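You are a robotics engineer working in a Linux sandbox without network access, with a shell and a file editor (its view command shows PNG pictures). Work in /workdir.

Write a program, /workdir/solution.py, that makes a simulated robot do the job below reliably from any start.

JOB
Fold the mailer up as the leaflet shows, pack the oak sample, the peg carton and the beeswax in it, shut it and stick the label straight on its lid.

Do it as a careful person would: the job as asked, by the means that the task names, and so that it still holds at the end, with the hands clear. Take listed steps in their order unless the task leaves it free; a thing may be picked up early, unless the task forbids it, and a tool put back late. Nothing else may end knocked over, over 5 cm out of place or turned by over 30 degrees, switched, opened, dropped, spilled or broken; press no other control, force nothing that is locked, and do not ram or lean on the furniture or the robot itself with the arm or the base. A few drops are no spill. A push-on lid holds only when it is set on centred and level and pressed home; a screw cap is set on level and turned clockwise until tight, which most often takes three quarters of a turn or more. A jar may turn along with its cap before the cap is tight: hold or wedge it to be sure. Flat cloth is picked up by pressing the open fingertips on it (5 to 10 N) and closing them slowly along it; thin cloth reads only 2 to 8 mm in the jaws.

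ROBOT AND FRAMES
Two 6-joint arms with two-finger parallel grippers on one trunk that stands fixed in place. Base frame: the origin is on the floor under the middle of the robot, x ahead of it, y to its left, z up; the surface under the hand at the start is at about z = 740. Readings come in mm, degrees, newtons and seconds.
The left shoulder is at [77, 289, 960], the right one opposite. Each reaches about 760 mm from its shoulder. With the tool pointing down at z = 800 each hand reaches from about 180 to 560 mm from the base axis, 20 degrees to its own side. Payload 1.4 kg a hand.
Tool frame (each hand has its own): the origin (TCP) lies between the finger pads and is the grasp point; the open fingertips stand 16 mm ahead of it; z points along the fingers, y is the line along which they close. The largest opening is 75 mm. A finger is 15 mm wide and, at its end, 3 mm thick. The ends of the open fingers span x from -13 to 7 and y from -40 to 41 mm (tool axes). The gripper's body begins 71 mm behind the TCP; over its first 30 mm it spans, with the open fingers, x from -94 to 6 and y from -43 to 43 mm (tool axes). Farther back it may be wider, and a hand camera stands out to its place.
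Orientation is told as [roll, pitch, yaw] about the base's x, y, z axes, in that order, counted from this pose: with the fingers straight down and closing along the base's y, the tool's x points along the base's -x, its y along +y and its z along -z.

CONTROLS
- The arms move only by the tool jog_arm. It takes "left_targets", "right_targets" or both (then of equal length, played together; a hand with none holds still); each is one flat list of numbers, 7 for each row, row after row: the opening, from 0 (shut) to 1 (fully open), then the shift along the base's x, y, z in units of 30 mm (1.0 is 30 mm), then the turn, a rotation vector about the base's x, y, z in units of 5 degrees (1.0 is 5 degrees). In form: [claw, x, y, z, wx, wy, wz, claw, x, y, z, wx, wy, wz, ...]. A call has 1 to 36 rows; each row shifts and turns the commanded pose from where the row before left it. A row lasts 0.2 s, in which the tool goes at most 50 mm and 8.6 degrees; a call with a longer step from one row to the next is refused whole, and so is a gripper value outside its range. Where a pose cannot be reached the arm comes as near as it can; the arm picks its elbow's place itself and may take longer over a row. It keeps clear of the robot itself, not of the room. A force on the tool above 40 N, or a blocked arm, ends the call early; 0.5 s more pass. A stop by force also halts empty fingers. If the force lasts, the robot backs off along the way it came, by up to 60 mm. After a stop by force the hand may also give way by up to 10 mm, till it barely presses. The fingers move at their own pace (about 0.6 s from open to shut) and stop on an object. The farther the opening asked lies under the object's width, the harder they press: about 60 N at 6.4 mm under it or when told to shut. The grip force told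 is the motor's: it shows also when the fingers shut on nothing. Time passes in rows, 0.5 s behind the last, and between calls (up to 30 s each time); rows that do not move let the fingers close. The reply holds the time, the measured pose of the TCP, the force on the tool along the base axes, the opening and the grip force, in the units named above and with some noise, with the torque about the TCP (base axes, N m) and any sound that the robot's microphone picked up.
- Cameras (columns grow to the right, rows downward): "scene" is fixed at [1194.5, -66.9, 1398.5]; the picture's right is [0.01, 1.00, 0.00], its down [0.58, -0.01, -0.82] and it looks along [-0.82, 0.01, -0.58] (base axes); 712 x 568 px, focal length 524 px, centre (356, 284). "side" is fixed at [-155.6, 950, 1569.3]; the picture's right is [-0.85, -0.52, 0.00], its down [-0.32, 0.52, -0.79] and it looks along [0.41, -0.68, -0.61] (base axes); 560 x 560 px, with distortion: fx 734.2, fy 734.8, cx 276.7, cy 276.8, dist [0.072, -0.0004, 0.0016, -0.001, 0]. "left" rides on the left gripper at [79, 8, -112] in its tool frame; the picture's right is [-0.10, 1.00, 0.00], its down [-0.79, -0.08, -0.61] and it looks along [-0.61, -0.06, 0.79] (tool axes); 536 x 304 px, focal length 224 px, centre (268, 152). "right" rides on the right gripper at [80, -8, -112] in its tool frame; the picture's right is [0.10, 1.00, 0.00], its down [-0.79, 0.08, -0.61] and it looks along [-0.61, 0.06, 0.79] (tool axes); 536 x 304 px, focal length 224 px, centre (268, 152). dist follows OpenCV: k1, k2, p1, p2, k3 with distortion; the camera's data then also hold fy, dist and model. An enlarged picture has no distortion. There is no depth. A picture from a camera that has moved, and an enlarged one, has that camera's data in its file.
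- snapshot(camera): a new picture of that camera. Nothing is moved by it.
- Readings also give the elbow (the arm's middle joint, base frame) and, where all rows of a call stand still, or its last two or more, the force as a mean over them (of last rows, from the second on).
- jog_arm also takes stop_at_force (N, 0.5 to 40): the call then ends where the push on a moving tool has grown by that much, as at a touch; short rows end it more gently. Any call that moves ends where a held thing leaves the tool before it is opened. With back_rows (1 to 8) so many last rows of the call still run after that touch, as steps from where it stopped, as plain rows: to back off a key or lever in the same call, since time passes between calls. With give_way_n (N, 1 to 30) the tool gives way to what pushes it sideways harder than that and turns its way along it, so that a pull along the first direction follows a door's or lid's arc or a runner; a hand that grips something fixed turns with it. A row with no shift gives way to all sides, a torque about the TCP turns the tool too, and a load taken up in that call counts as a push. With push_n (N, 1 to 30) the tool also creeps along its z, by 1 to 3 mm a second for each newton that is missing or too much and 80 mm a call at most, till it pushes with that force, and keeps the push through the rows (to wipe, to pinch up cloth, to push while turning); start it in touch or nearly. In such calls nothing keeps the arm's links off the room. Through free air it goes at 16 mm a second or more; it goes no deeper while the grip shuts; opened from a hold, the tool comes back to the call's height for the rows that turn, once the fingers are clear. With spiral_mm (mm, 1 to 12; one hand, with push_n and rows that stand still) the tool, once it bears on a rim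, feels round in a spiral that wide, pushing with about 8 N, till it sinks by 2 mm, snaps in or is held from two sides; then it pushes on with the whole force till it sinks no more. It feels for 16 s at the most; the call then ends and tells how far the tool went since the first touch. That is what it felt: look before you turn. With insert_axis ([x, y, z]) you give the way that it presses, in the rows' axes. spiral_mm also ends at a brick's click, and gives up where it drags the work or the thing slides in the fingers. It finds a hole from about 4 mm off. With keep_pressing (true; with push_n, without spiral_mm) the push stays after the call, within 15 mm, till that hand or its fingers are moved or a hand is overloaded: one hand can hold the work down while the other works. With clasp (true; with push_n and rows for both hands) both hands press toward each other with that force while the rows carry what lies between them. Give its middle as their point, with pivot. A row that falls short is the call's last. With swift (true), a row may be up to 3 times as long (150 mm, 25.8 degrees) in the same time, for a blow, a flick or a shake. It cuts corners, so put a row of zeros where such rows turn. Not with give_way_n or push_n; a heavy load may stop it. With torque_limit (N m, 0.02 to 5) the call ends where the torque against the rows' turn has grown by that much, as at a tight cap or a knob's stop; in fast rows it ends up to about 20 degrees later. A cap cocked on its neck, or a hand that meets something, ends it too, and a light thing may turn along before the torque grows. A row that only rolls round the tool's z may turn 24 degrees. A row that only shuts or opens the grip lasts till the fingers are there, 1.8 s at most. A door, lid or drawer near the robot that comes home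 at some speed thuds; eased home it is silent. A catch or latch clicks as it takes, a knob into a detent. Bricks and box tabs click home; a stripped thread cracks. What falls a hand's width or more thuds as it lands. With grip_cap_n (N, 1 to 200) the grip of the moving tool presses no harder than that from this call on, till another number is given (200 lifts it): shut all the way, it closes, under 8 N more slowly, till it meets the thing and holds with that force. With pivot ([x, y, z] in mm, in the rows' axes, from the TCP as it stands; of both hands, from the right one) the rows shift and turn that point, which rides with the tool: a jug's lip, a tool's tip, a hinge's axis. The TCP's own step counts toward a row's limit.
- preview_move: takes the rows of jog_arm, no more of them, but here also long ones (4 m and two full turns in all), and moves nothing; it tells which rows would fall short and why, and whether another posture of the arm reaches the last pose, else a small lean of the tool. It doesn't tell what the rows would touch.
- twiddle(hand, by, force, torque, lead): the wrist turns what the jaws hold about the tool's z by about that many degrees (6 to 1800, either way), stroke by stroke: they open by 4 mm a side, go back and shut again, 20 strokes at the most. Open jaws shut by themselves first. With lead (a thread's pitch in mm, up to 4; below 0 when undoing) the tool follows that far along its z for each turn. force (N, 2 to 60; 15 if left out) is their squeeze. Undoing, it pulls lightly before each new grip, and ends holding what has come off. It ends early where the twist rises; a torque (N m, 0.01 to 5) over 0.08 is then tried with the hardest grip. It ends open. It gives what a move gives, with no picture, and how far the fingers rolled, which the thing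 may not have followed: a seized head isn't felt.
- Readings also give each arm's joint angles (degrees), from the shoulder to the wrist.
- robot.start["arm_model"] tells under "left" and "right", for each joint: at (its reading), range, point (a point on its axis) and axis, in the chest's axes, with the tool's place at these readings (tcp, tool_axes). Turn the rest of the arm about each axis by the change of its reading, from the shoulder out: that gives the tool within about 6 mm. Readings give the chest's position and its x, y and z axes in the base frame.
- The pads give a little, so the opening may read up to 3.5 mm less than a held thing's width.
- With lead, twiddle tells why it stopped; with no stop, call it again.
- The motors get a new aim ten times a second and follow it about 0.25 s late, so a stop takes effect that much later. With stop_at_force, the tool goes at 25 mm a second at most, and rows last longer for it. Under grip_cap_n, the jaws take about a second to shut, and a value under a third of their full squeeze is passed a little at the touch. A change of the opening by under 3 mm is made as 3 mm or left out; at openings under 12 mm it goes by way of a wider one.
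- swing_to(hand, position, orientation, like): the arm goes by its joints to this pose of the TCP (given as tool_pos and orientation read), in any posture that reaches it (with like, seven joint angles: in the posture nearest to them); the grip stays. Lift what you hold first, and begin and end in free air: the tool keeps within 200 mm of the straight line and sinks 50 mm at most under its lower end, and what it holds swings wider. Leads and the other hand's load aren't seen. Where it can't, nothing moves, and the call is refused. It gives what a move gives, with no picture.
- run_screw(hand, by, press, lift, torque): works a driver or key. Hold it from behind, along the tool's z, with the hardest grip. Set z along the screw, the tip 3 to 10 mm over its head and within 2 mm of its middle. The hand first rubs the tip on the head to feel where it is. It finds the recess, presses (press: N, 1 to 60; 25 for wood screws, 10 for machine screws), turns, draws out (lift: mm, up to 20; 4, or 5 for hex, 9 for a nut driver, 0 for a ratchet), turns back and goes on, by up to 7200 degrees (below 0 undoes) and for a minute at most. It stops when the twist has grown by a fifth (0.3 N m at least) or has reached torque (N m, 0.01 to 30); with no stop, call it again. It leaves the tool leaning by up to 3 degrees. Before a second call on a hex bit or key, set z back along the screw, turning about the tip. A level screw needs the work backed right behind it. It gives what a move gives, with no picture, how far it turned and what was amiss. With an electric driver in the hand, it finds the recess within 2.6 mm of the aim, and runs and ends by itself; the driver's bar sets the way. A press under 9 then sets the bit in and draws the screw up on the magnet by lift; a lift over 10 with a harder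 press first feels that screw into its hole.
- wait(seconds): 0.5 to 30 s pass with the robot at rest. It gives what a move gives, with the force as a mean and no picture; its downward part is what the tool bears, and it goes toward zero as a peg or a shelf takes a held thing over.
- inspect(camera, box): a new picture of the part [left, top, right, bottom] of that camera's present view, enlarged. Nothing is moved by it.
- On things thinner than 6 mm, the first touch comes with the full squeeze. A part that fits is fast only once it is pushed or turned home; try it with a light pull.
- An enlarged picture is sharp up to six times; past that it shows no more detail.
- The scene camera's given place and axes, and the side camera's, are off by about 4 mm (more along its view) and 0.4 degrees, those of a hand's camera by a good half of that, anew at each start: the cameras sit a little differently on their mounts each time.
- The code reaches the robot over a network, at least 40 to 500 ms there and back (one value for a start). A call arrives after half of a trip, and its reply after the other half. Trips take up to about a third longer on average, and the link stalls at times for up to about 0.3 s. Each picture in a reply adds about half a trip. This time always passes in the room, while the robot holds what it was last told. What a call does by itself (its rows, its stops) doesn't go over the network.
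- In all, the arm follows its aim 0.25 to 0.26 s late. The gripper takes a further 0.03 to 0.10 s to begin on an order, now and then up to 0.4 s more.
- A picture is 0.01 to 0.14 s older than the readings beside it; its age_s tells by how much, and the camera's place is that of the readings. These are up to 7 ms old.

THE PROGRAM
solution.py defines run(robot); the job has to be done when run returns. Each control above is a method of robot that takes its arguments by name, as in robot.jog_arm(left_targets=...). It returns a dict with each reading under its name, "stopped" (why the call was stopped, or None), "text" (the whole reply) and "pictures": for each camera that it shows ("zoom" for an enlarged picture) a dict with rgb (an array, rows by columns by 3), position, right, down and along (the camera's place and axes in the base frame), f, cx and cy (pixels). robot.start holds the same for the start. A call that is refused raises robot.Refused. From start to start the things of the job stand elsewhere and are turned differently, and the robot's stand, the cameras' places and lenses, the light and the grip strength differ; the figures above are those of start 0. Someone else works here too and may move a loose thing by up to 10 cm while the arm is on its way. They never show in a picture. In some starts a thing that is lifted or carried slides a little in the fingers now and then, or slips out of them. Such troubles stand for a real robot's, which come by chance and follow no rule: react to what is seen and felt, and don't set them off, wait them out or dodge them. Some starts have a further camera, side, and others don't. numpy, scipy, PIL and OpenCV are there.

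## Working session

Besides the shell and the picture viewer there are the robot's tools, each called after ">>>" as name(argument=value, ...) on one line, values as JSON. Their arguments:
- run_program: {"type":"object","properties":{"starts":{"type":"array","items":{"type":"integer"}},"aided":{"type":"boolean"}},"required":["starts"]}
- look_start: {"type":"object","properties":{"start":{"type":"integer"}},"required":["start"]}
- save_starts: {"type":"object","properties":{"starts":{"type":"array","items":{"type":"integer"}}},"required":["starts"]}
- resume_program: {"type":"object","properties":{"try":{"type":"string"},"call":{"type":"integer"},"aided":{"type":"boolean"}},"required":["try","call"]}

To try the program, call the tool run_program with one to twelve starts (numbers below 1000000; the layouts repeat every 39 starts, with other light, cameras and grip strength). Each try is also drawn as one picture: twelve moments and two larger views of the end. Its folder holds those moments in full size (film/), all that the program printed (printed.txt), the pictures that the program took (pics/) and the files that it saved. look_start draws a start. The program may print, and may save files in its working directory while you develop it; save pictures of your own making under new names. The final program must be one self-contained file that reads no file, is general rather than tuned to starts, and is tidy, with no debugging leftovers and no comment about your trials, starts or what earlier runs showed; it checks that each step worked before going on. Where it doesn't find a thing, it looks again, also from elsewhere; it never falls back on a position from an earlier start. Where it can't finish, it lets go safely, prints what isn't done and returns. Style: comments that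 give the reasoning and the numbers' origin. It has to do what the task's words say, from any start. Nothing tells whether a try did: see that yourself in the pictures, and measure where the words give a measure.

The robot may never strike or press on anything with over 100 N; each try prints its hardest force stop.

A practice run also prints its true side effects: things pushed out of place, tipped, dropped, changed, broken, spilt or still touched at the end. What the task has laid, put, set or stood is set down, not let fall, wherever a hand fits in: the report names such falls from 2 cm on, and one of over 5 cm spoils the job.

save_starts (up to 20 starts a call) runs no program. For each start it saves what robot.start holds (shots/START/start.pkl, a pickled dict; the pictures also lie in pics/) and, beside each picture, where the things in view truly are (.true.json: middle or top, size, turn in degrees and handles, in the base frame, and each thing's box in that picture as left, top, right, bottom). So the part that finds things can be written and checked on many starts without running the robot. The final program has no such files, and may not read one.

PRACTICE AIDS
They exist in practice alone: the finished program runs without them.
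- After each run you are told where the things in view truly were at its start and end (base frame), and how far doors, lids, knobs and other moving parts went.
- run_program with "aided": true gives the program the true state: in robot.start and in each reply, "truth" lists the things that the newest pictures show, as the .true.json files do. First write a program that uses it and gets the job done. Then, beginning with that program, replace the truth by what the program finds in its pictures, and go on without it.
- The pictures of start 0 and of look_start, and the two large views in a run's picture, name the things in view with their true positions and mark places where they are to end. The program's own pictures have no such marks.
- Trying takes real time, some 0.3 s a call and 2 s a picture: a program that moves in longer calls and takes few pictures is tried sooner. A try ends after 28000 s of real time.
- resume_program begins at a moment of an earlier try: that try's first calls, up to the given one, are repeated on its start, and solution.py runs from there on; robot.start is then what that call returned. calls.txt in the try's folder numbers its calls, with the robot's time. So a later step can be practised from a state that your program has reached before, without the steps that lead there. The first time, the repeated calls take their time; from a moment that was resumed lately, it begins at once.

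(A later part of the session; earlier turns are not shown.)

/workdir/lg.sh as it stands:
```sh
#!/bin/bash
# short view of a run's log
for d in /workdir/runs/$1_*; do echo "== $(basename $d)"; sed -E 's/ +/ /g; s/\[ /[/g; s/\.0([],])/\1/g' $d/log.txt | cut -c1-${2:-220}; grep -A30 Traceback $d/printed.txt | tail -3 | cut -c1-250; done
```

>>> run_program(starts=[7,34,37], aided=true)

```text
start 7: the program ran to its end; ended at 87 s after 81 calls; force stops 0; side effects: care box is still touched; picture: runs/038_start7/film.png
truly, at the start (base frame, mm): mailer middle [366.0, -20.0, 741.0], turned -87.0 degrees; oak sample middle [531.0, 375.0, 748.0], turned -112.0 degrees; mailer inside top [370.0, -19.0, 743.0], turned -87.0 degrees; peg carton middle [423.0, 370.0, 748.0], turned -75.0 degrees; beeswax middle [318.0, 352.0, 748.0], turned 148.0 degrees; label middle [393.0, -336.0, 815.0], turned -83.0 degrees; mailer front wall middle [273.0, -24.0, 741.0], turned to 0.0 degrees (shut 90.0, open 0.0); mailer left inner wall middle [357.0, 183.0, 741.0], turned to 0.0 degrees (shut 90.0, open 0.0); mailer right front ear middle [279.0, -140.0, 741.0], turned to -0.0 degrees (shut 90.0, open 0.0); mailer left wall top middle [359.0, 146.0, 741.0], turned to 0.0 degrees (shut 90.0, open 0.0); mailer left front ear middle [269.0, 93.0, 741.0], turned to -0.0 degrees (shut 90.0, open 0.0); mailer left outer wall middle [360.0, 108.0, 741.0], turned to -0.0 degrees (shut 90.0, open 0.0); mailer right outer wall middle [371.0, -147.0, 741.0], turned to -0.0 degrees (shut 90.0, open 0.0); mailer right wall top middle [373.0, -185.0, 741.0], turned to 0.0 degrees (shut 90.0, open 0.0); mailer back wall middle [459.0, -16.0, 741.0], turned to -0.0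 degrees (shut 90.0, open 0.0); mailer left back ear middle [453.0, 101.0, 741.0], turned to 0.0 degrees (shut 90.0, open 0.0)
truly, at the end (base frame, mm): mailer middle [396.0, 35.0, 741.0], turned -93.0 degrees; oak sample middle [531.0, 375.0, 748.0], turned -112.0 degrees; mailer inside top [400.0, 35.0, 743.0], turned -93.0 degrees; peg carton middle [423.0, 370.0, 748.0], turned -75.0 degrees; beeswax middle [318.0, 352.0, 748.0], turned 148.0 degrees; label middle [393.0, -336.0, 815.0], turned -83.0 degrees; mailer right back ear middle [482.0, -86.0, 742.0], turned to 0.1 degrees (shut 90.0, open 0.0); mailer left outer wall middle [402.0, 163.0, 742.0], turned to 0.0 degrees (shut 90.0, open 0.0); mailer left back ear middle [494.0, 147.0, 742.0], turned to 0.0 degrees (shut 90.0, open 0.0); mailer left wall top middle [404.0, 201.0, 742.0], turned to -0.0 degrees (shut 90.0, open 0.0); mailer right outer wall middle [389.0, -93.0, 742.0], turned to -0.0 degrees (shut 90.0, open 0.0); mailer right wall top middle [388.0, -131.0, 742.0], turned to -0.0 degrees (shut 90.0, open 0.0); mailer back wall middle [490.0, 30.0, 742.0], turned to 0.0 degrees (shut 90.0, open 0.0); mailer right lid wing middle [576.0, -82.0, 742.0], turned to 0.0 degrees (shut 90.0, open 0.0); mailer right inner wall middle [386.0, -168.0, 742.0], turned to 0.0 degrees (shut 90.0, open 0.0); mailer left inner wall middle [406.0, 238.0, 742.0], turned to 0.0 degrees (shut 90.0, open 0.0)
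truly, parts that move: mailer front wall turns from 90 (shut) to 0 (open) degrees: 0 at the start, 0 to 0 on the way, 0 at the end; mailer left inner wall turns from 90 (shut) to 0 (open) degrees: 0 at the start, 0 to 0 on the way, 0 at the end; mailer right front ear turns from 90 (shut) to 0 (open) degrees: -0 at the start, -0 to -0 on the way, 0 at the end; mailer left wall top turns from 90 (shut) to 0 (open) degrees: 0 at the start, 0 to 0 on the way, -0 at the end; mailer left front ear turns from 90 (shut) to 0 (open) degrees: -0 at the start, -0 to -0 on the way, 0 at the end; mailer left outer wall turns from 90 (shut) to 0 (open) degrees: -0 at the start, -0 to -0 on the way, 0 at the end; mailer right outer wall turns from 90 (shut) to 0 (open) degrees: -0 at the start, -0 to -0 on the way, -0 at the end; mailer right wall top turns from 90 (shut) to 0 (open) degrees: 0 at the start, 0 to 0 on the way, -0 at the end
Traceback (most recent call last):
  File "solution.py", line 1264, in run
    step(); d.checkpoint(name)
    ~~~~^^
  File "solution.py", line 1287, in <lambda>
    ('rbe', lambda: d.prefold('right', 'back ear', 174)),
                    ~~~~~~~~~^^^^^^^^^^^^^^^^^^^^^^^^^^
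  File "solution.py", line 1065, in prefold
    self.pry(hand, crease)
    ~~~~~~~~^^^^^^^^^^^^^^
  File "solution.py", line 1040, in pry
    raise Hindered(f"the {hand} {crease} did not come up")
<run_path>.Hindered: the right back ear did not come up

start 34: the program ran to its end; ended at 103 s after 75 calls; force stops 0; side effects: care box is still touched; picture: runs/038_start34/film.png
truly, at the start (base frame, mm): mailer middle [366.0, 63.0, 741.0], turned -76.0 degrees; oak sample middle [540.0, 313.0, 748.0], turned 170.0 degrees; mailer inside top [370.0, 64.0, 743.0], turned -76.0 degrees; peg carton middle [464.0, 442.0, 748.0], turned 104.0 degrees; beeswax middle [366.0, 399.0, 748.0], turned 145.0 degrees; label middle [344.0, -378.0, 815.0], turned -82.0 degrees; mailer right front ear middle [304.0, -72.0, 741.0], turned to -0.0 degrees (shut 90.0, open 0.0); mailer front wall middle [275.0, 41.0, 741.0], turned to 0.0 degrees (shut 90.0, open 0.0); mailer left inner wall middle [317.0, 260.0, 741.0], turned to 0.0 degrees (shut 90.0, open 0.0); mailer left wall top middle [326.0, 224.0, 741.0], turned to 0.0 degrees (shut 90.0, open 0.0); mailer right outer wall middle [396.0, -61.0, 741.0], turned to -0.0 degrees (shut 90.0, open 0.0); mailer left outer wall middle [335.0, 187.0, 741.0], turned to -0.0 degrees (shut 90.0, open 0.0); mailer right wall top middle [405.0, -98.0, 741.0], turned to 0.0 degrees (shut 90.0, open 0.0); mailer left front ear middle [249.0, 154.0, 741.0], turned to -0.0 degrees (shut 90.0, open 0.0); mailer right inner wall middle [414.0, -134.0, 741.0], turned to 0.0 degrees (shut 90.0, open 0.0); mailer left back ear middle [428.0, 198.0, 741.0], turned to 0.0 degrees (shut 90.0, open 0.0)
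truly, at the end (base frame, mm): mailer middle [389.0, 5.0, 741.0], turned -91.0 degrees; oak sample middle [540.0, 313.0, 748.0], turned 170.0 degrees; peg carton middle [464.0, 442.0, 748.0], turned 104.0 degrees; beeswax middle [366.0, 399.0, 748.0], turned 145.0 degrees; label middle [344.0, -378.0, 815.0], turned -82.0 degrees; mailer right back ear middle [480.0, -112.0, 742.0], turned to 0.0 degrees (shut 90.0, open 0.0); mailer left outer wall middle [390.0, 133.0, 742.0], turned to 0.0 degrees (shut 90.0, open 0.0); mailer left back ear middle [482.0, 121.0, 742.0], turned to 0.0 degrees (shut 90.0, open 0.0); mailer left wall top middle [390.0, 171.0, 742.0], turned to 0.0 degrees (shut 90.0, open 0.0); mailer right outer wall middle [388.0, -123.0, 742.0], turned to -0.0 degrees (shut 90.0, open 0.0); mailer right wall top middle [387.0, -160.0, 742.0], turned to 0.0 degrees (shut 90.0, open 0.0); mailer back wall middle [482.0, 4.0, 742.0], turned to 0.0 degrees (shut 90.0, open 0.0); mailer right lid wing middle [573.0, -104.0, 742.0], turned to 0.0 degrees (shut 90.0, open 0.0); mailer right inner wall middle [387.0, -198.0, 742.0], turned to 0.0 degrees (shut 90.0, open 0.0); mailer left inner wall middle [391.0, 208.0, 742.0], turned to 0.0 degrees (shut 90.0, open 0.0); mailer left front ear middle [298.0, 123.0, 742.0], turned to 0.0 degrees (shut 90.0, open 0.0)
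truly, parts that move: mailer right front ear turns from 90 (shut) to 0 (open) degrees: -0 at the start, -0 to -0 on the way, 0 at the end; mailer front wall turns from 90 (shut) to 0 (open) degrees: 0 at the start, 0 to 0 on the way, 0 at the end; mailer left inner wall turns from 90 (shut) to 0 (open) degrees: 0 at the start, 0 to 0 on the way, 0 at the end; mailer left wall top turns from 90 (shut) to 0 (open) degrees: 0 at the start, 0 to 0 on the way, 0 at the end; mailer right outer wall turns from 90 (shut) to 0 (open) degrees: -0 at the start, -0 to -0 on the way, -0 at the end; mailer left outer wall turns from 90 (shut) to 0 (open) degrees: -0 at the start, -0 to -0 on the way, 0 at the end; mailer right wall top turns from 90 (shut) to 0 (open) degrees: 0 at the start, 0 to 0 on the way, 0 at the end; mailer left front ear turns from 90 (shut) to 0 (open) degrees: -0 at the start, -0 to -0 on the way, 0 at the end
Traceback (most recent call last):
  File "solution.py", line 1264, in run
    step(); d.checkpoint(name)
    ~~~~^^
  File "solution.py", line 1287, in <lambda>
    ('rbe', lambda: d.prefold('right', 'back ear', 174)),
                    ~~~~~~~~~^^^^^^^^^^^^^^^^^^^^^^^^^^
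  File "solution.py", line 1065, in prefold
    self.pry(hand, crease)
    ~~~~~~~~^^^^^^^^^^^^^^
  File "solution.py", line 1040, in pry
    raise Hindered(f"the {hand} {crease} did not come up")
<run_path>.Hindered: the right back ear did not come up

start 37: the program ran to its end; ended at 106 s after 85 calls; force stops 0; side effects: care box is still touched; picture: runs/038_start37/film.png
truly, at the start (base frame, mm): mailer middle [343.0, -45.0, 741.0], turned -116.0 degrees; oak sample middle [519.0, 358.0, 748.0], turned 151.0 degrees; mailer inside top [346.0, -47.0, 743.0], turned -116.0 degrees; peg carton middle [386.0, 349.0, 748.0], turned -138.0 degrees; beeswax middle [224.0, 333.0, 748.0], turned -176.0 degrees; label middle [269.0, -366.0, 815.0], turned -113.0 degrees; mailer front wall middle [258.0, -5.0, 741.0], turned to 0.0 degrees (shut 90.0, open 0.0); mailer left front ear middle [310.0, 99.0, 741.0], turned to -0.0 degrees (shut 90.0, open 0.0); mailer left inner wall middle [430.0, 138.0, 741.0], turned to 0.0 degrees (shut 90.0, open 0.0); mailer right front ear middle [209.0, -110.0, 741.0], turned to -0.0 degrees (shut 90.0, open 0.0); mailer left wall top middle [414.0, 104.0, 741.0], turned to 0.0 degrees (shut 90.0, open 0.0); mailer right outer wall middle [287.0, -161.0, 741.0], turned to -0.0 degrees (shut 90.0, open 0.0); mailer left outer wall middle [398.0, 70.0, 741.0], turned to -0.0 degrees (shut 90.0, open 0.0); mailer right wall top middle [271.0, -195.0, 741.0], turned to 0.0 degrees (shut 90.0, open 0.0); mailer back wall middle [427.0, -86.0, 741.0], turned to -0.0 degrees (shut 90.0, open 0.0); mailer right back ear middle [375.0, -190.0, 741.0], turned to 0.0 degrees (shut 90.0, open 0.0)
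truly, at the end (base frame, mm): mailer middle [385.0, 26.0, 741.0], turned -91.0 degrees; oak sample middle [519.0, 358.0, 748.0], turned 151.0 degrees; mailer inside top [389.0, 26.0, 743.0], turned -91.0 degrees; peg carton middle [386.0, 349.0, 748.0], turned -138.0 degrees; beeswax middle [224.0, 333.0, 748.0], turned -176.0 degrees; label middle [269.0, -366.0, 815.0], turned -113.0 degrees; mailer right back ear middle [476.0, -91.0, 744.0], turned to 5.0 degrees (shut 90.0, open 0.0); mailer left outer wall middle [386.0, 154.0, 742.0], turned to 0.0 degrees (shut 90.0, open 0.0); mailer left back ear middle [478.0, 142.0, 742.0], turned to 0.0 degrees (shut 90.0, open 0.0); mailer left wall top middle [387.0, 192.0, 742.0], turned to -0.0 degrees (shut 90.0, open 0.0); mailer right outer wall middle [384.0, -102.0, 742.0], turned to 0.0 degrees (shut 90.0, open 0.0); mailer right wall top middle [383.0, -139.0, 742.0], turned to 0.0 degrees (shut 90.0, open 0.0); mailer back wall middle [479.0, 26.0, 741.0], turned to 0.0 degrees (shut 90.0, open 0.0); mailer right lid wing middle [569.0, -83.0, 742.0], turned to 0.0 degrees (shut 90.0, open 0.0); mailer right inner wall middle [383.0, -177.0, 742.0], turned to -0.0 degrees (shut 90.0, open 0.0); mailer left inner wall middle [387.0, 230.0, 742.0], turned to 0.0 degrees (shut 90.0, open 0.0)
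truly, parts that move: mailer front wall turns from 90 (shut) to 0 (open) degrees: 0 at the start, 0 to 0 on the way, 0 at the end; mailer left front ear turns from 90 (shut) to 0 (open) degrees: -0 at the start, -0 to -0 on the way, 0 at the end; mailer left inner wall turns from 90 (shut) to 0 (open) degrees: 0 at the start, 0 to 0 on the way, 0 at the end; mailer right front ear turns from 90 (shut) to 0 (open) degrees: -0 at the start, -0 to -0 on the way, 0 at the end; mailer left wall top turns from 90 (shut) to 0 (open) degrees: 0 at the start, 0 to 0 on the way, -0 at the end; mailer right outer wall turns from 90 (shut) to 0 (open) degrees: -0 at the start, -0 to -0 on the way, 0 at the end; mailer left outer wall turns from 90 (shut) to 0 (open) degrees: -0 at the start, -0 to -0 on the way, 0 at the end; mailer right wall top turns from 90 (shut) to 0 (open) degrees: 0 at the start, 0 to 0 on the way, 0 at the end
Traceback (most recent call last):
  File "solution.py", line 1264, in run
    step(); d.checkpoint(name)
    ~~~~^^
  File "solution.py", line 1287, in <lambda>
    ('rbe', lambda: d.prefold('right', 'back ear', 174)),
                    ~~~~~~~~~^^^^^^^^^^^^^^^^^^^^^^^^^^
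  File "solution.py", line 1065, in prefold
    self.pry(hand, crease)
    ~~~~~~~~^^^^^^^^^^^^^^
  File "solution.py", line 1040, in pry
    raise Hindered(f"the {hand} {crease} did not come up")
<run_path>.Hindered: the right back ear did not come up
```

```bash
cd /workdir; ./lg.sh 038 190 | grep -v '^ look' | sed -E 's/M=[^ ]* //; s/ (lfe|rfe|lbe|rbe)=9[0-5]//g; s/ t=[0-9]+//'
```

```text
== 038_start34
== cal done at call 14
push left (-144+86j) 1.0+0.3j 88.0 -> 395+11j -87
== place done at call 23
37 edge: r [142 84 2] err[-2 -4 1] w32 g2 F[3 1 -2] 
38 pried: r [123 86 28] err[-17 -2 5] w32 g0 F[-2 6 -2] 
46 edge: r [142 88 1] err[-2 0 1] w32 g1 F[2 6 -1] 
47 pried: r [122 85 29] err[-18 -2 6] w32 g0 F[-1 4 -1] 
56 edge: r [142 86 1] err[-2 -2 1] w32 g2 F[2 5 -1] 
57 pried: r [122 88 30] err[-17 0 7] w32 g0 F[-2 7 -1] 
66 edge: r [142 88 1] err[-2 0 1] w32 g2 F[3 3 -1] 
67 pried: r [121 86 29] err[-19 -2 6] w32 g0 F[-2 7 -2] 
73 edge: r [142 91 2] err[-2 3 2] w32 g2 F[0 12 -2] 
74 pried: r [121 89 29] err[-18 1 6] w32 g0 F[-2 7 -1] 
    raise Hindered(f"the {hand} {crease} did not come up")
<run_path>.Hindered: the right back ear did not come up

== 038_start37
== cal done at call 14
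push right (141+197j) -1.0+0.3j 88.0 -> 362-27j -101
push right (144+86j) -1.0+0.3j 70.0 -> 384+20j -91
push left (-207-54j) 0.3+1.0j 28.0 -> 390+25j -93
== place done at call 37
46 edge: r [143 87 2] err[-1 -1 2] w32 g2 F[5 0 0] 
47 pried: r [131 88 25] err[-9 0 2] w32 g0 F[-1 7 -2] 
56 edge: r [143 88 3] err[-1 0 3] w32 g2 F[1 8 -2] 
57 pried: r [126 87 28] err[-14 -1 5] w32 g0 F[-1 7 0] 
66 edge: r [143 90 2] err[-1 2 2] w32 g2 F[4 1 1] 
67 pried: r [124 87 28] err[-16 -1 5] w32 g0 F[-3 5 0] 
73 edge: r [143 90 2] err[-1 2 2] w32 g3 F[3 0 0] 
74 pried: r [130 93 27] err[-9 5 4] w32 g0 F[-2 11 -2] 
83 edge: r [143 87 3] err[-1 -1 3] w32 g2 F[6 -4 1] 
84 pried: r [138 87 23] err[-2 -1 0] w32 g1 F[0 7 -2] rbe=23
    raise Hindered(f"the {hand} {crease} did not come up")
<run_path>.Hindered: the right back ear did not come up

== 038_start7
== cal done at call 14
push right (144-86j) -1.0+0.3j 70.0 -> 383+36j -96
push right (207-54j) 0.3+1.0j 28.0 -> 395+28j -93
== place done at call 29
39 edge: r [143 87 2] err[-1 -1 2] w32 g2 F[2 2 0] 
40 pried: r [125 87 27] err[-15 -1 4] w32 g0 F[-3 10 -3] 
49 edge: r [143 87 2] err[-1 -1 2] w32 g2 F[5 -2 0] 
50 pried: r [124 86 28] err[-16 -2 5] w32 g0 F[0 -5 0] 
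59 edge: r [142 88 2] err[-2 0 2] w32 g1 F[2 4 0] 
60 pried: r [123 87 27] err[-16 -1 4] w32 g0 F[-2 10 -3] 
69 edge: r [143 87 2] err[-1 -1 2] w32 g2 F[1 5 0] 
70 pried: r [124 88 29] err[-15 0 6] w32 g0 F[-2 7 -2] 
79 edge: r [143 89 2] err[-1 1 2] w32 g2 F[3 5 -1] 
80 pried: r [120 88 31] err[-19 0 8] w32 g0 F[-4 11 -2] 
    raise Hindered(f"the {hand} {crease} did not come up")
<run_path>.Hindered: the right back ear did not come up
```

```bash
cd /workdir; ls; wc -l src/*
```

```text
__pycache__
body.py
caps.py
capsfit.py
ckpt
dv.py
fake.py
lg.sh
lib0.py
mk.sh
mont.py
old
pics
plan.py
runs
shots
solution.py
src
start0
t1.py
t10.py
t11.py
t12.py
t13.py
t14.py
t15.py
t16.py
t17.py
t2.py
t3.py
t5.py
t6.py
t7.py
t8.py
t9.py
tmp
tools.py
  195 src/a_geo.py
  210 src/b_see.py
  150 src/c_world.py
  213 src/d_move.py
   83 src/e_work.py
  153 src/f_push.py
  180 src/g_fold.py
   91 src/y_dev.py
   25 src/z_exp.py
 1300 total
```

```bash
cd /workdir; cat src/a_geo.py src/d_move.py
```

```text
import cv2
import numpy as np
from scipy.spatial.transform import Rotation

X, Y, Z = np.eye(3)
TABLE = 740.0
CARD = 3.0
HANDS = ("left", "right")


# ---------------------------------------------------------------- poses (4 x 4, mm and degrees)

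def unit(v):
    return np.asarray(v, float) / np.linalg.norm(v)


def pose(R, p):
    T = np.eye(4)
    T[:3, :3], T[:3, 3] = R, p
    return T


def shift(x=0.0, y=0.0, z=0.0):
    return pose(np.eye(3), (x, y, z))


def spin(axis, degrees, about=(0, 0, 0)):
    """A turn about the line through `about` along the unit vector `axis`."""
    x, y, z = axis
    K = np.array([[0, -z, y], [z, 0, -x], [-y, x, 0]])
    R = np.eye(3) + np.sin(np.radians(degrees)) * K + (1 - np.cos(np.radians(degrees))) * K @ K
    return pose(R, about - R @ about)


def nudge(six, about):
    """A turn by the rotation vector six[3:] about a point, then a shift by six[:3]."""
    angle = np.linalg.norm(six[3:])
    return shift(*six[:3]) @ spin(six[3:] / max(angle, 1e-12), angle, about)


def between(A, B):
    """The shift and the rotation vector that take pose A to pose B."""
    return np.r_[B[:3, 3] - A[:3, 3], Rotation.from_matrix(B[:3, :3] @ A[:3, :3].T).as_rotvec(degrees=True)]


def inverse(T):
    return pose(T[:3, :3].T, -T[:3, :3].T @ T[:3, 3])


def apply(T, points):
    return np.asarray(points, float) @ T[:3, :3].T + T[:3, 3]


def cos(degrees):
    return np.cos(np.radians(degrees))


def sin(degrees):
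    return np.sin(np.radians(degrees))


# ---------------------------------------------------------------- the blank

def mirrored(half):
    return half + [(-u, v) for u, v in reversed(half)]


def blank_panels():
    """name -> (parent, point on the crease, crease axis, outline), as the blank lies flat."""
    notch = [(11 * cos(a), -127.5 + 11 * sin(a)) for a in (70, 35, 0)]
    corner = [(55 + 22 * cos(a), 283 + 22 * sin(a)) for a in (0, 22, 45, 68, 90)]
    panels = {
        "floor": (None, (0, 0), X, mirrored([(93.2, -59), (93.2, 59)])),
        "front": ("floor", (0, -59), -X, mirrored(notch + [(90.3, -127.5), (90.3, -59)])),
        "back": ("floor", (0, 59), X, mirrored([(90.3, 59), (90.3, 128)])),
        "lid": ("back", (0, 128), X, mirrored([(82.4, 128), (82.4, 243)])),
        "tuck": ("lid", (0, 243), X, mirrored([(77, 243)] + corner)),
    }
    ear = [(90, 62), (141, 62), (144, 65), (144, 110.5), (119, 124), (90, 125.3)]
    one_side = {
        "front ear": ("front", 90, [(u, -v) for u, v in ear]),
        "back ear": ("back", 90, ear),
        "outer": ("floor", 93.2, [(93.2, -60.2), (162.3, -60.2), (162.3, 60.2), (93.2, 60.2)]),
        "top": ("outer", 162.3, [(162.3, -56.3), (169.2, -56), (169.2, 56), (162.3, 56.3)]),
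        "inner": ("top", 169.2, [(169.2, -56), (235.3, -52.8), (235.3, 52.8), (169.2, 56)]),
        "wing": ("lid", 81.7, [(81.7, 130.5), (91, 131.4), (99.3, 134.6), (111.2, 142.7), (124, 155.2),
                               (136.6, 171.6), (141, 179.4), (141, 214.5), (81.7, 236)]),
    }
    for side, s in (("right", 1), ("left", -1)):
        for name, (parent, crease, outline) in one_side.items():
            parent = f"{side} {parent}" if parent in one_side else parent
            panels[f"{side} {name}"] = (parent, (s * crease, 0), -s * Y, [(s * u, v) for u, v in outline])
    return {name: (parent, np.array([*at, CARD / 2]), axis, np.array([(u, v, CARD / 2) for u, v in outline]))
            for name, (parent, at, axis, outline) in panels.items()}


PANELS = blank_panels()
CREASES = list(PANELS)[1:]


def panel_frames(floor, angles):
    """name -> the pose that carries the flat blank's coordinates to where that panel is."""
    frames = {"floor": floor}
    for name in CREASES:
        parent, at, axis, _ = PANELS[name]
        frames[name] = frames[parent] @ spin(axis, angles.get(name, 0.0), at)
    return frames


def lineage(name):
    """The creases between the floor and a panel."""
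    return [] if name == "floor" else lineage(PANELS[name][0]) + [name]


def panel_map():
    """Which panel (counted from 1) each square millimetre of the flat blank belongs to."""
    owner = np.zeros((640, 640), np.uint8)
    for k, (_, _, _, outline) in enumerate(PANELS.values()):
        cv2.fillPoly(owner, [np.round((outline[:, :2] + 320) * 8).astype(np.int32)], k + 1, shift=3)
    return owner


OWNER = panel_map()


def owner_at(points):
    ij = np.clip(np.nan_to_num(points[..., :2]) + 320.5, 0, 639).astype(int)
    return OWNER[ij[..., 1], ij[..., 0]]


def edge_samples():
    """A point every 4 mm round each panel: its panel, place and outward normal, and whether the edge is cut."""
    panel, points, normals = [], [], []
    for k, (_, _, _, outline) in enumerate(PANELS.values()):
        following = np.roll(outline, -1, 0)
        sense = np.sign(np.cross(outline, following)[:, 2].sum())
        for a, b in zip(outline, following):
            n = max(1, int(np.linalg.norm(b - a) / 4))
            panel += [k] * n
            points += [a + (b - a) * (i + 0.5) / n for i in range(n)]
            normals += [sense * np.cross(unit(b - a), Z)] * n
    panel, points, normals = np.array(panel), np.array(points), np.array(normals)
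    cut = np.ones(len(panel), bool)
    for k, (parent, at, axis, _) in enumerate(PANELS.values()):
        if parent:
            on_crease = np.linalg.norm(np.cross(points - at, axis), axis=1) < 1
            beside = owner_at(points + 2 * normals) == k + 1
            cut &= ~(on_crease & ((panel == k) | beside))
    return panel, points, normals, cut


EDGE_PANEL, EDGE_POINT, EDGE_NORMAL, EDGE_CUT = edge_samples()


# ---------------------------------------------------------------- kinematics

REAL_JOINTS = [0, 1, 3, 4, 5, 6]


class Chain:
    """Kinematics of one arm, from the table in robot.start."""

    def __init__(self, start, hand):
        model = start["arm_model"][hand]
        chest = pose(np.array(start["chest axes"], float).T, start["chest position"])
        self.at = np.array(model["at"])[REAL_JOINTS]
        self.limits = np.array(model["range"])[REAL_JOINTS]
        self.points = apply(chest, np.array(model["point"])[REAL_JOINTS])
        self.axes = np.array([unit(chest[:3, :3] @ a) for a in np.array(model["axis"])[REAL_JOINTS]])
        self.tool = chest @ pose(Rotation.from_matrix(np.array(model["tool_axes"]).T).as_matrix(), model["tcp"])

    def forward(self, q):
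        """The tool's pose, and each joint's point and axis."""
        T, points, axes = np.eye(4), np.zeros((6, 3)), np.zeros((6, 3))
        for k in range(6):
            points[k], axes[k] = T[:3, :3] @ self.points[k] + T[:3, 3], T[:3, :3] @ self.axes[k]
            T = T @ spin(self.axes[k], q[k] - self.at[k], self.points[k])
        return T @ self.tool, points, axes

    def jacobian(self, q):
        """mm and degrees at the TCP for each degree of each joint."""
        tool, points, axes = self.forward(q)
        return np.vstack([np.radians(np.cross(axes, tool[:3, 3] - points)).T, axes.T])

    def solve(self, tool, q):
        """The joint angles for a pose, sought from q on, and how far they miss it (a degree counts as 4 mm)."""
        weight = np.array([1, 1, 1, 4, 4, 4.0])
        for _ in range(40):
            miss = between(self.forward(q)[0], tool) * weight
            if np.abs(miss).max() < 0.05:
                break
            J = self.jacobian(q) * weight[:, None]
            step = np.linalg.solve(J.T @ J + 0.05 * np.eye(6), J.T @ miss)
            q = np.clip(q + step * min(1, 20 / np.abs(step).max()), *self.limits.T)
        return q, np.abs(miss).max()


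# ---------------------------------------------------------------- moving

OPEN = 75.0
ROW = 0.2
# Degrees that each joint gives for a newton metre.
GIVE = np.array([0.72, 0.72, 0.72, 5.7, 5.7, 5.7])


class Hindered(Exception):
    """A step did not go as it should."""


class Aim:
    """Where a hand is to be: its true pose, its opening, and the force that it is to put on the tool point `at`."""

    def __init__(self, tool, width, force=(0, 0, 0), at=(0, 0, 16)):
        self.tool, self.width, self.force, self.at = tool, width, np.array(force, float), np.array(at, float)

    def moved(self, T):
        return Aim(T @ self.tool, self.width, T[:3, :3] @ self.force, self.at)

    def but(self, width=None, force=None):
        return Aim(self.tool, self.width if width is None else width, self.force if force is None else force, self.at)

    def mirrored(self):
        flip = np.diag([-1.0, 1, 1, 1]) @ self.tool @ np.diag([1.0, -1, 1, 1])
        return Aim(flip, self.width, self.force * (-1, 1, 1), self.at * (1, -1, 1))

    def toward(self, other, share):
        tool = nudge(between(self.tool, other.tool) * share, self.tool[:3, 3]) @ self.tool
        return Aim(tool, other.width, self.force + (other.force - self.force) * share, other.at)


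def aim(point, camera, lean=(0, 0), width=0.0, force=(0, 0, 0), at=(0, 0, 16)):
    """The hand with its point `at` on `point`, fingers down, the camera's side toward the bearing `camera`,
    and its top leant toward +u and then toward +v by `lean`."""
    turn = spin(-X, lean[1]) @ spin(Y, lean[0]) @ spin(Z, camera) @ spin(X, 180)
    return Aim(shift(*point) @ turn @ shift(*-np.array(at, float)), width, force, at)


def fingertip(width, finger=0):
    """The corners of a fingertip (+1 or -1 along the tool's y), or of both (0)."""
    sides = [s * (width / 2 + y) for s in ([finger] if finger else [1, -1]) for y in (0, 4.5)]
    return np.array([(x, y, 16.3) for x in (-8.5, 7) for y in sides])


def touch(point, way, camera, lean=(0, 0), width=0.0, force=(0, 0, 0), finger=0):
    """As `aim`, with the fingertip that leads along `way` just touching the plane across it at `point`."""
    corners = fingertip(width, finger)
    middle = corners.mean(0)
    turn = aim(point, camera, lean).tool[:3, :3]
    ahead = ((corners - middle) @ turn.T @ way).max()
    return aim(np.array(point) - ahead * np.array(way), camera, lean, width, force, middle)


def finger_skin(width, finger):
    """Points on the edges of a finger's last 44 mm (or of both fingers'), from its outline in the pictures."""
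    z = np.arange(16.3, -28, -1.5)
    slope, back = np.interp(-z, (-16.3, 0, 20, 33), (-8.5, -19.5, -32, -48)), np.interp(-z, (-16.3, 0, 12, 28), (4.5, 5.5, 8, 14))
    return np.concatenate([np.c_[x + 0 * z, s * (width / 2 + y) + 0 * z, z] for s in ([finger] if finger else [1, -1])
                           for x, y in ((7, 0), (7, back), (-8.5, back), (slope, 0), (slope, 4.5))])


def against(panel, frame, spot, camera, lean, width=0.0, finger=0, force=(0, 0, 0)):
    """The hand with its fingertip behind `spot` of a panel, so near that the finger touches the outer face.
    `force` is told in the flat blank's axes."""
    tip = fingertip(width, finger).mean(0)
    hand = aim(apply(frame, (*spot, 0)), camera, lean, width, frame[:3, :3] @ force, tip)
    skin = apply(inverse(frame) @ hand.tool, finger_skin(width, finger))
    over = skin[owner_at(skin) == list(PANELS).index(panel) + 1, 2].max()
    return hand.moved(shift(*-over * frame[:3, 2]))


def hooked(frame, edge, inward, camera, lean, tip, overlap=0.0, along=0.0, across=0.0, width=0.0):
    """The hand with its point `tip` reaching `overlap` past a panel's edge, behind its outer face. It pushes
    `along` the panel (`inward` from the edge) and `across` it."""
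    inward, normal = frame[:3, :3] @ inward, frame[:3, 2]
    hand = aim(apply(frame, (*edge, 0)), camera, lean, width, along * inward + across * normal, tip)
    fingers = hand.tool[:3, 2]
    return hand.moved(shift(*overlap * (fingers if fingers @ normal < 0 else inward)))


class Arm:
    """Turns aims into rows. The joints stick till the command leads them by a certain angle, which is learnt."""

    def __init__(self, world, hand, start):
        self.world, self.hand, self.chain = world, hand, world.chains[hand]
        self.lead = np.outer([-1, 1], [0.3, 1.0, 0.8, 0.6, 0.6, 0.4])
        self.way, self.adrift = np.zeros(6), False
        self.read(start)
        self.command, self.aim, self.aim_q = self.told, Aim(self.tool(), OPEN), self.q

    def read(self, reply):
        turn = Rotation.from_euler("xyz", reply[self.hand + "_orientation"], degrees=True).as_matrix()
        self.told = pose(turn @ np.diag([-1.0, 1, -1]), reply[self.hand + "_tool_pos"])
        self.q = self.chain.solve(self.told, np.array(reply[self.hand + "_joint angles"])[REAL_JOINTS])[0]
        self.width = reply[self.hand + "_width"]
        self.force = np.array(reply[self.hand + "_contact_force"])

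    def tool(self):
        return self.world.correction(self.hand, self.q, self.way) @ self.told

    def torques(self, q, goal):
        wrench = np.r_[goal.force, np.cross(goal.tool[:3, :3] @ goal.at, goal.force) * np.radians(1)]
        return wrench @ self.chain.jacobian(q) / np.radians(1) / 1000

    def row(self, goal):
        q = self.aim_q
        for _ in range(2):
            q = self.chain.solve(inverse(self.world.correction(self.hand, q, self.way)) @ goal.tool, q)[0]
        told = inverse(self.world.correction(self.hand, q, self.way)) @ goal.tool
        load = GIVE * self.torques(q, goal)
        change = q - self.aim_q + 0.3 * (load - GIVE * self.torques(self.aim_q, self.aim))
        self.way = np.clip(self.way + change / 0.1, -1, 1)
        lead = self.lead.mean(0) + (self.lead[1] - self.lead[0]) / 2 * self.way + load
        command = self.chain.forward(q + lead)[0] @ inverse(self.chain.forward(q)[0]) @ told
        step = between(self.command, command)
        self.command, self.aim, self.aim_q = command, goal, q
        n = int(max(np.linalg.norm(step[:3]) / 48, np.linalg.norm(step[3:]) / 8.3)) + 1
        return [[goal.width / OPEN, *(step[:3] / n / 30), *(step[3:] / n / 5)]] * n

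    def learn(self):
        lead = self.chain.solve(self.command, self.q)[0] - self.q
        for side, moved in enumerate((self.way < -0.99, self.way > 0.99)):
            self.lead[side, moved] += 0.7 * np.clip(lead - self.lead[side], -0.8, 0.8)[moved]

    def restart(self):
        """Lets the next move set out from where the hand is, not from where it was to be."""
        self.aim, self.aim_q = Aim(self.tool(), self.aim.width), self.q


class Rig:
    """The robot, as told in the world's true frame."""

    def __init__(self, robot):
        self.robot = robot
        self.world = World(robot.start)
        self.arms = {hand: Arm(self.world, hand, robot.start) for hand in HANDS}
        for hand in HANDS:
            self.world.mounts[hand] = find_mount(View(robot.start["pictures"][hand]), hand)[0]

    def call(self, tool, **arguments):
        return getattr(self.robot, tool)(**arguments)

    def play(self, paths, speed, rest=0, **options):
        """Takes each hand through its aims (the hands' n-th aims together) at `speed` mm a second."""
        rows = {hand: [] for hand in paths}
        for k in range(max(map(len, paths.values()))):
            legs = {hand: (self.arms[hand].aim, path[min(k, len(path) - 1)]) for hand, path in paths.items()}
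            count = 1
            for begin, end in legs.values():
                change = between(begin.tool, end.tool)
                length = max(np.linalg.norm(change[:3]), np.linalg.norm(change[3:]) * 3,
                             np.linalg.norm(end.force - begin.force) * 2)
                count = max(count, length / (speed * ROW), np.linalg.norm(change[3:]) / 7.5)
            count = int(np.ceil(count - 0.05))
            for i in range(count):
                for hand, (begin, end) in legs.items():
                    rows[hand] += self.arms[hand].row(begin.toward(end, (i + 1) / count))
                for made in rows.values():
                    made += [[made[-1][0]] + [0] * 6] * (max(map(len, rows.values())) - len(made))
        for made in rows.values():
            made += [[made[-1][0]] + [0] * 6] * rest
        total = max(map(len, rows.values()))
        for first in range(0, total, 36):
            reply = self.call("jog_arm", **options, **{
                hand + "_targets": [float(x) for row in made[first:first + 36] for x in row] for hand, made in rows.items()})
            for arm in self.arms.values():
                arm.read(reply)
            if reply["stopped"] or "out of reach" in reply["text"]:
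                for hand in HANDS if reply["stopped"] else paths:
                    self.arms[hand].command, self.arms[hand].adrift = self.arms[hand].told, True
                    self.arms[hand].restart()
                raise Hindered(reply["stopped"] or "a pose was out of reach")
        return reply

    def go(self, speed=170, within=None, **paths):
        """Through free air; with `within`, it corrects till the fingertips are so many mm from the last aims."""
        for _ in range(4):
            for hand in paths:
                self.arms[hand].restart()
            self.play(paths, speed, rest=1 if within else 0)
            for hand in paths:
                self.arms[hand].learn()
            paths = {hand: path[-1:] for hand, path in paths.items() if within and np.linalg.norm(
                apply(self.arms[hand].tool(), path[-1].at) - apply(path[-1].tool, path[-1].at)) > within}
            if not paths:
                break

    def anchor(self, hand):
        """A stop leaves the commanded pose unknown; in free air, a swing to where the hand is sets it anew."""
        arm = self.arms[hand]
        turn = Rotation.from_matrix(arm.told[:3, :3] @ np.diag([-1.0, 1, -1])).as_euler("xyz", degrees=True)
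        arm.command, arm.adrift = arm.told, False
        arm.read(self.call("swing_to", hand=hand, position=arm.told[:3, 3].tolist(), orientation=turn.tolist()))

    def push(self, speed=50, rest=0, **paths):
        """In touch with something: the lag tells nothing about the joints' friction then."""
        return self.play(paths, speed, rest)

    def view(self, name, picture=None):
        view = View(picture or self.call("snapshot", camera=name)["pictures"][name])
        view.name = name
        if name in HANDS:
            view.q, view.way = self.arms[name].q, self.arms[name].way
        self.world.place(view)
        view.hidden = np.maximum(*(hand_mask(view, arm.tool(), arm.width) for arm in self.arms.values()))
        return view

    def look(self, *names, **options):
        return self.world.fit([self.view(name) for name in names], **options)
```

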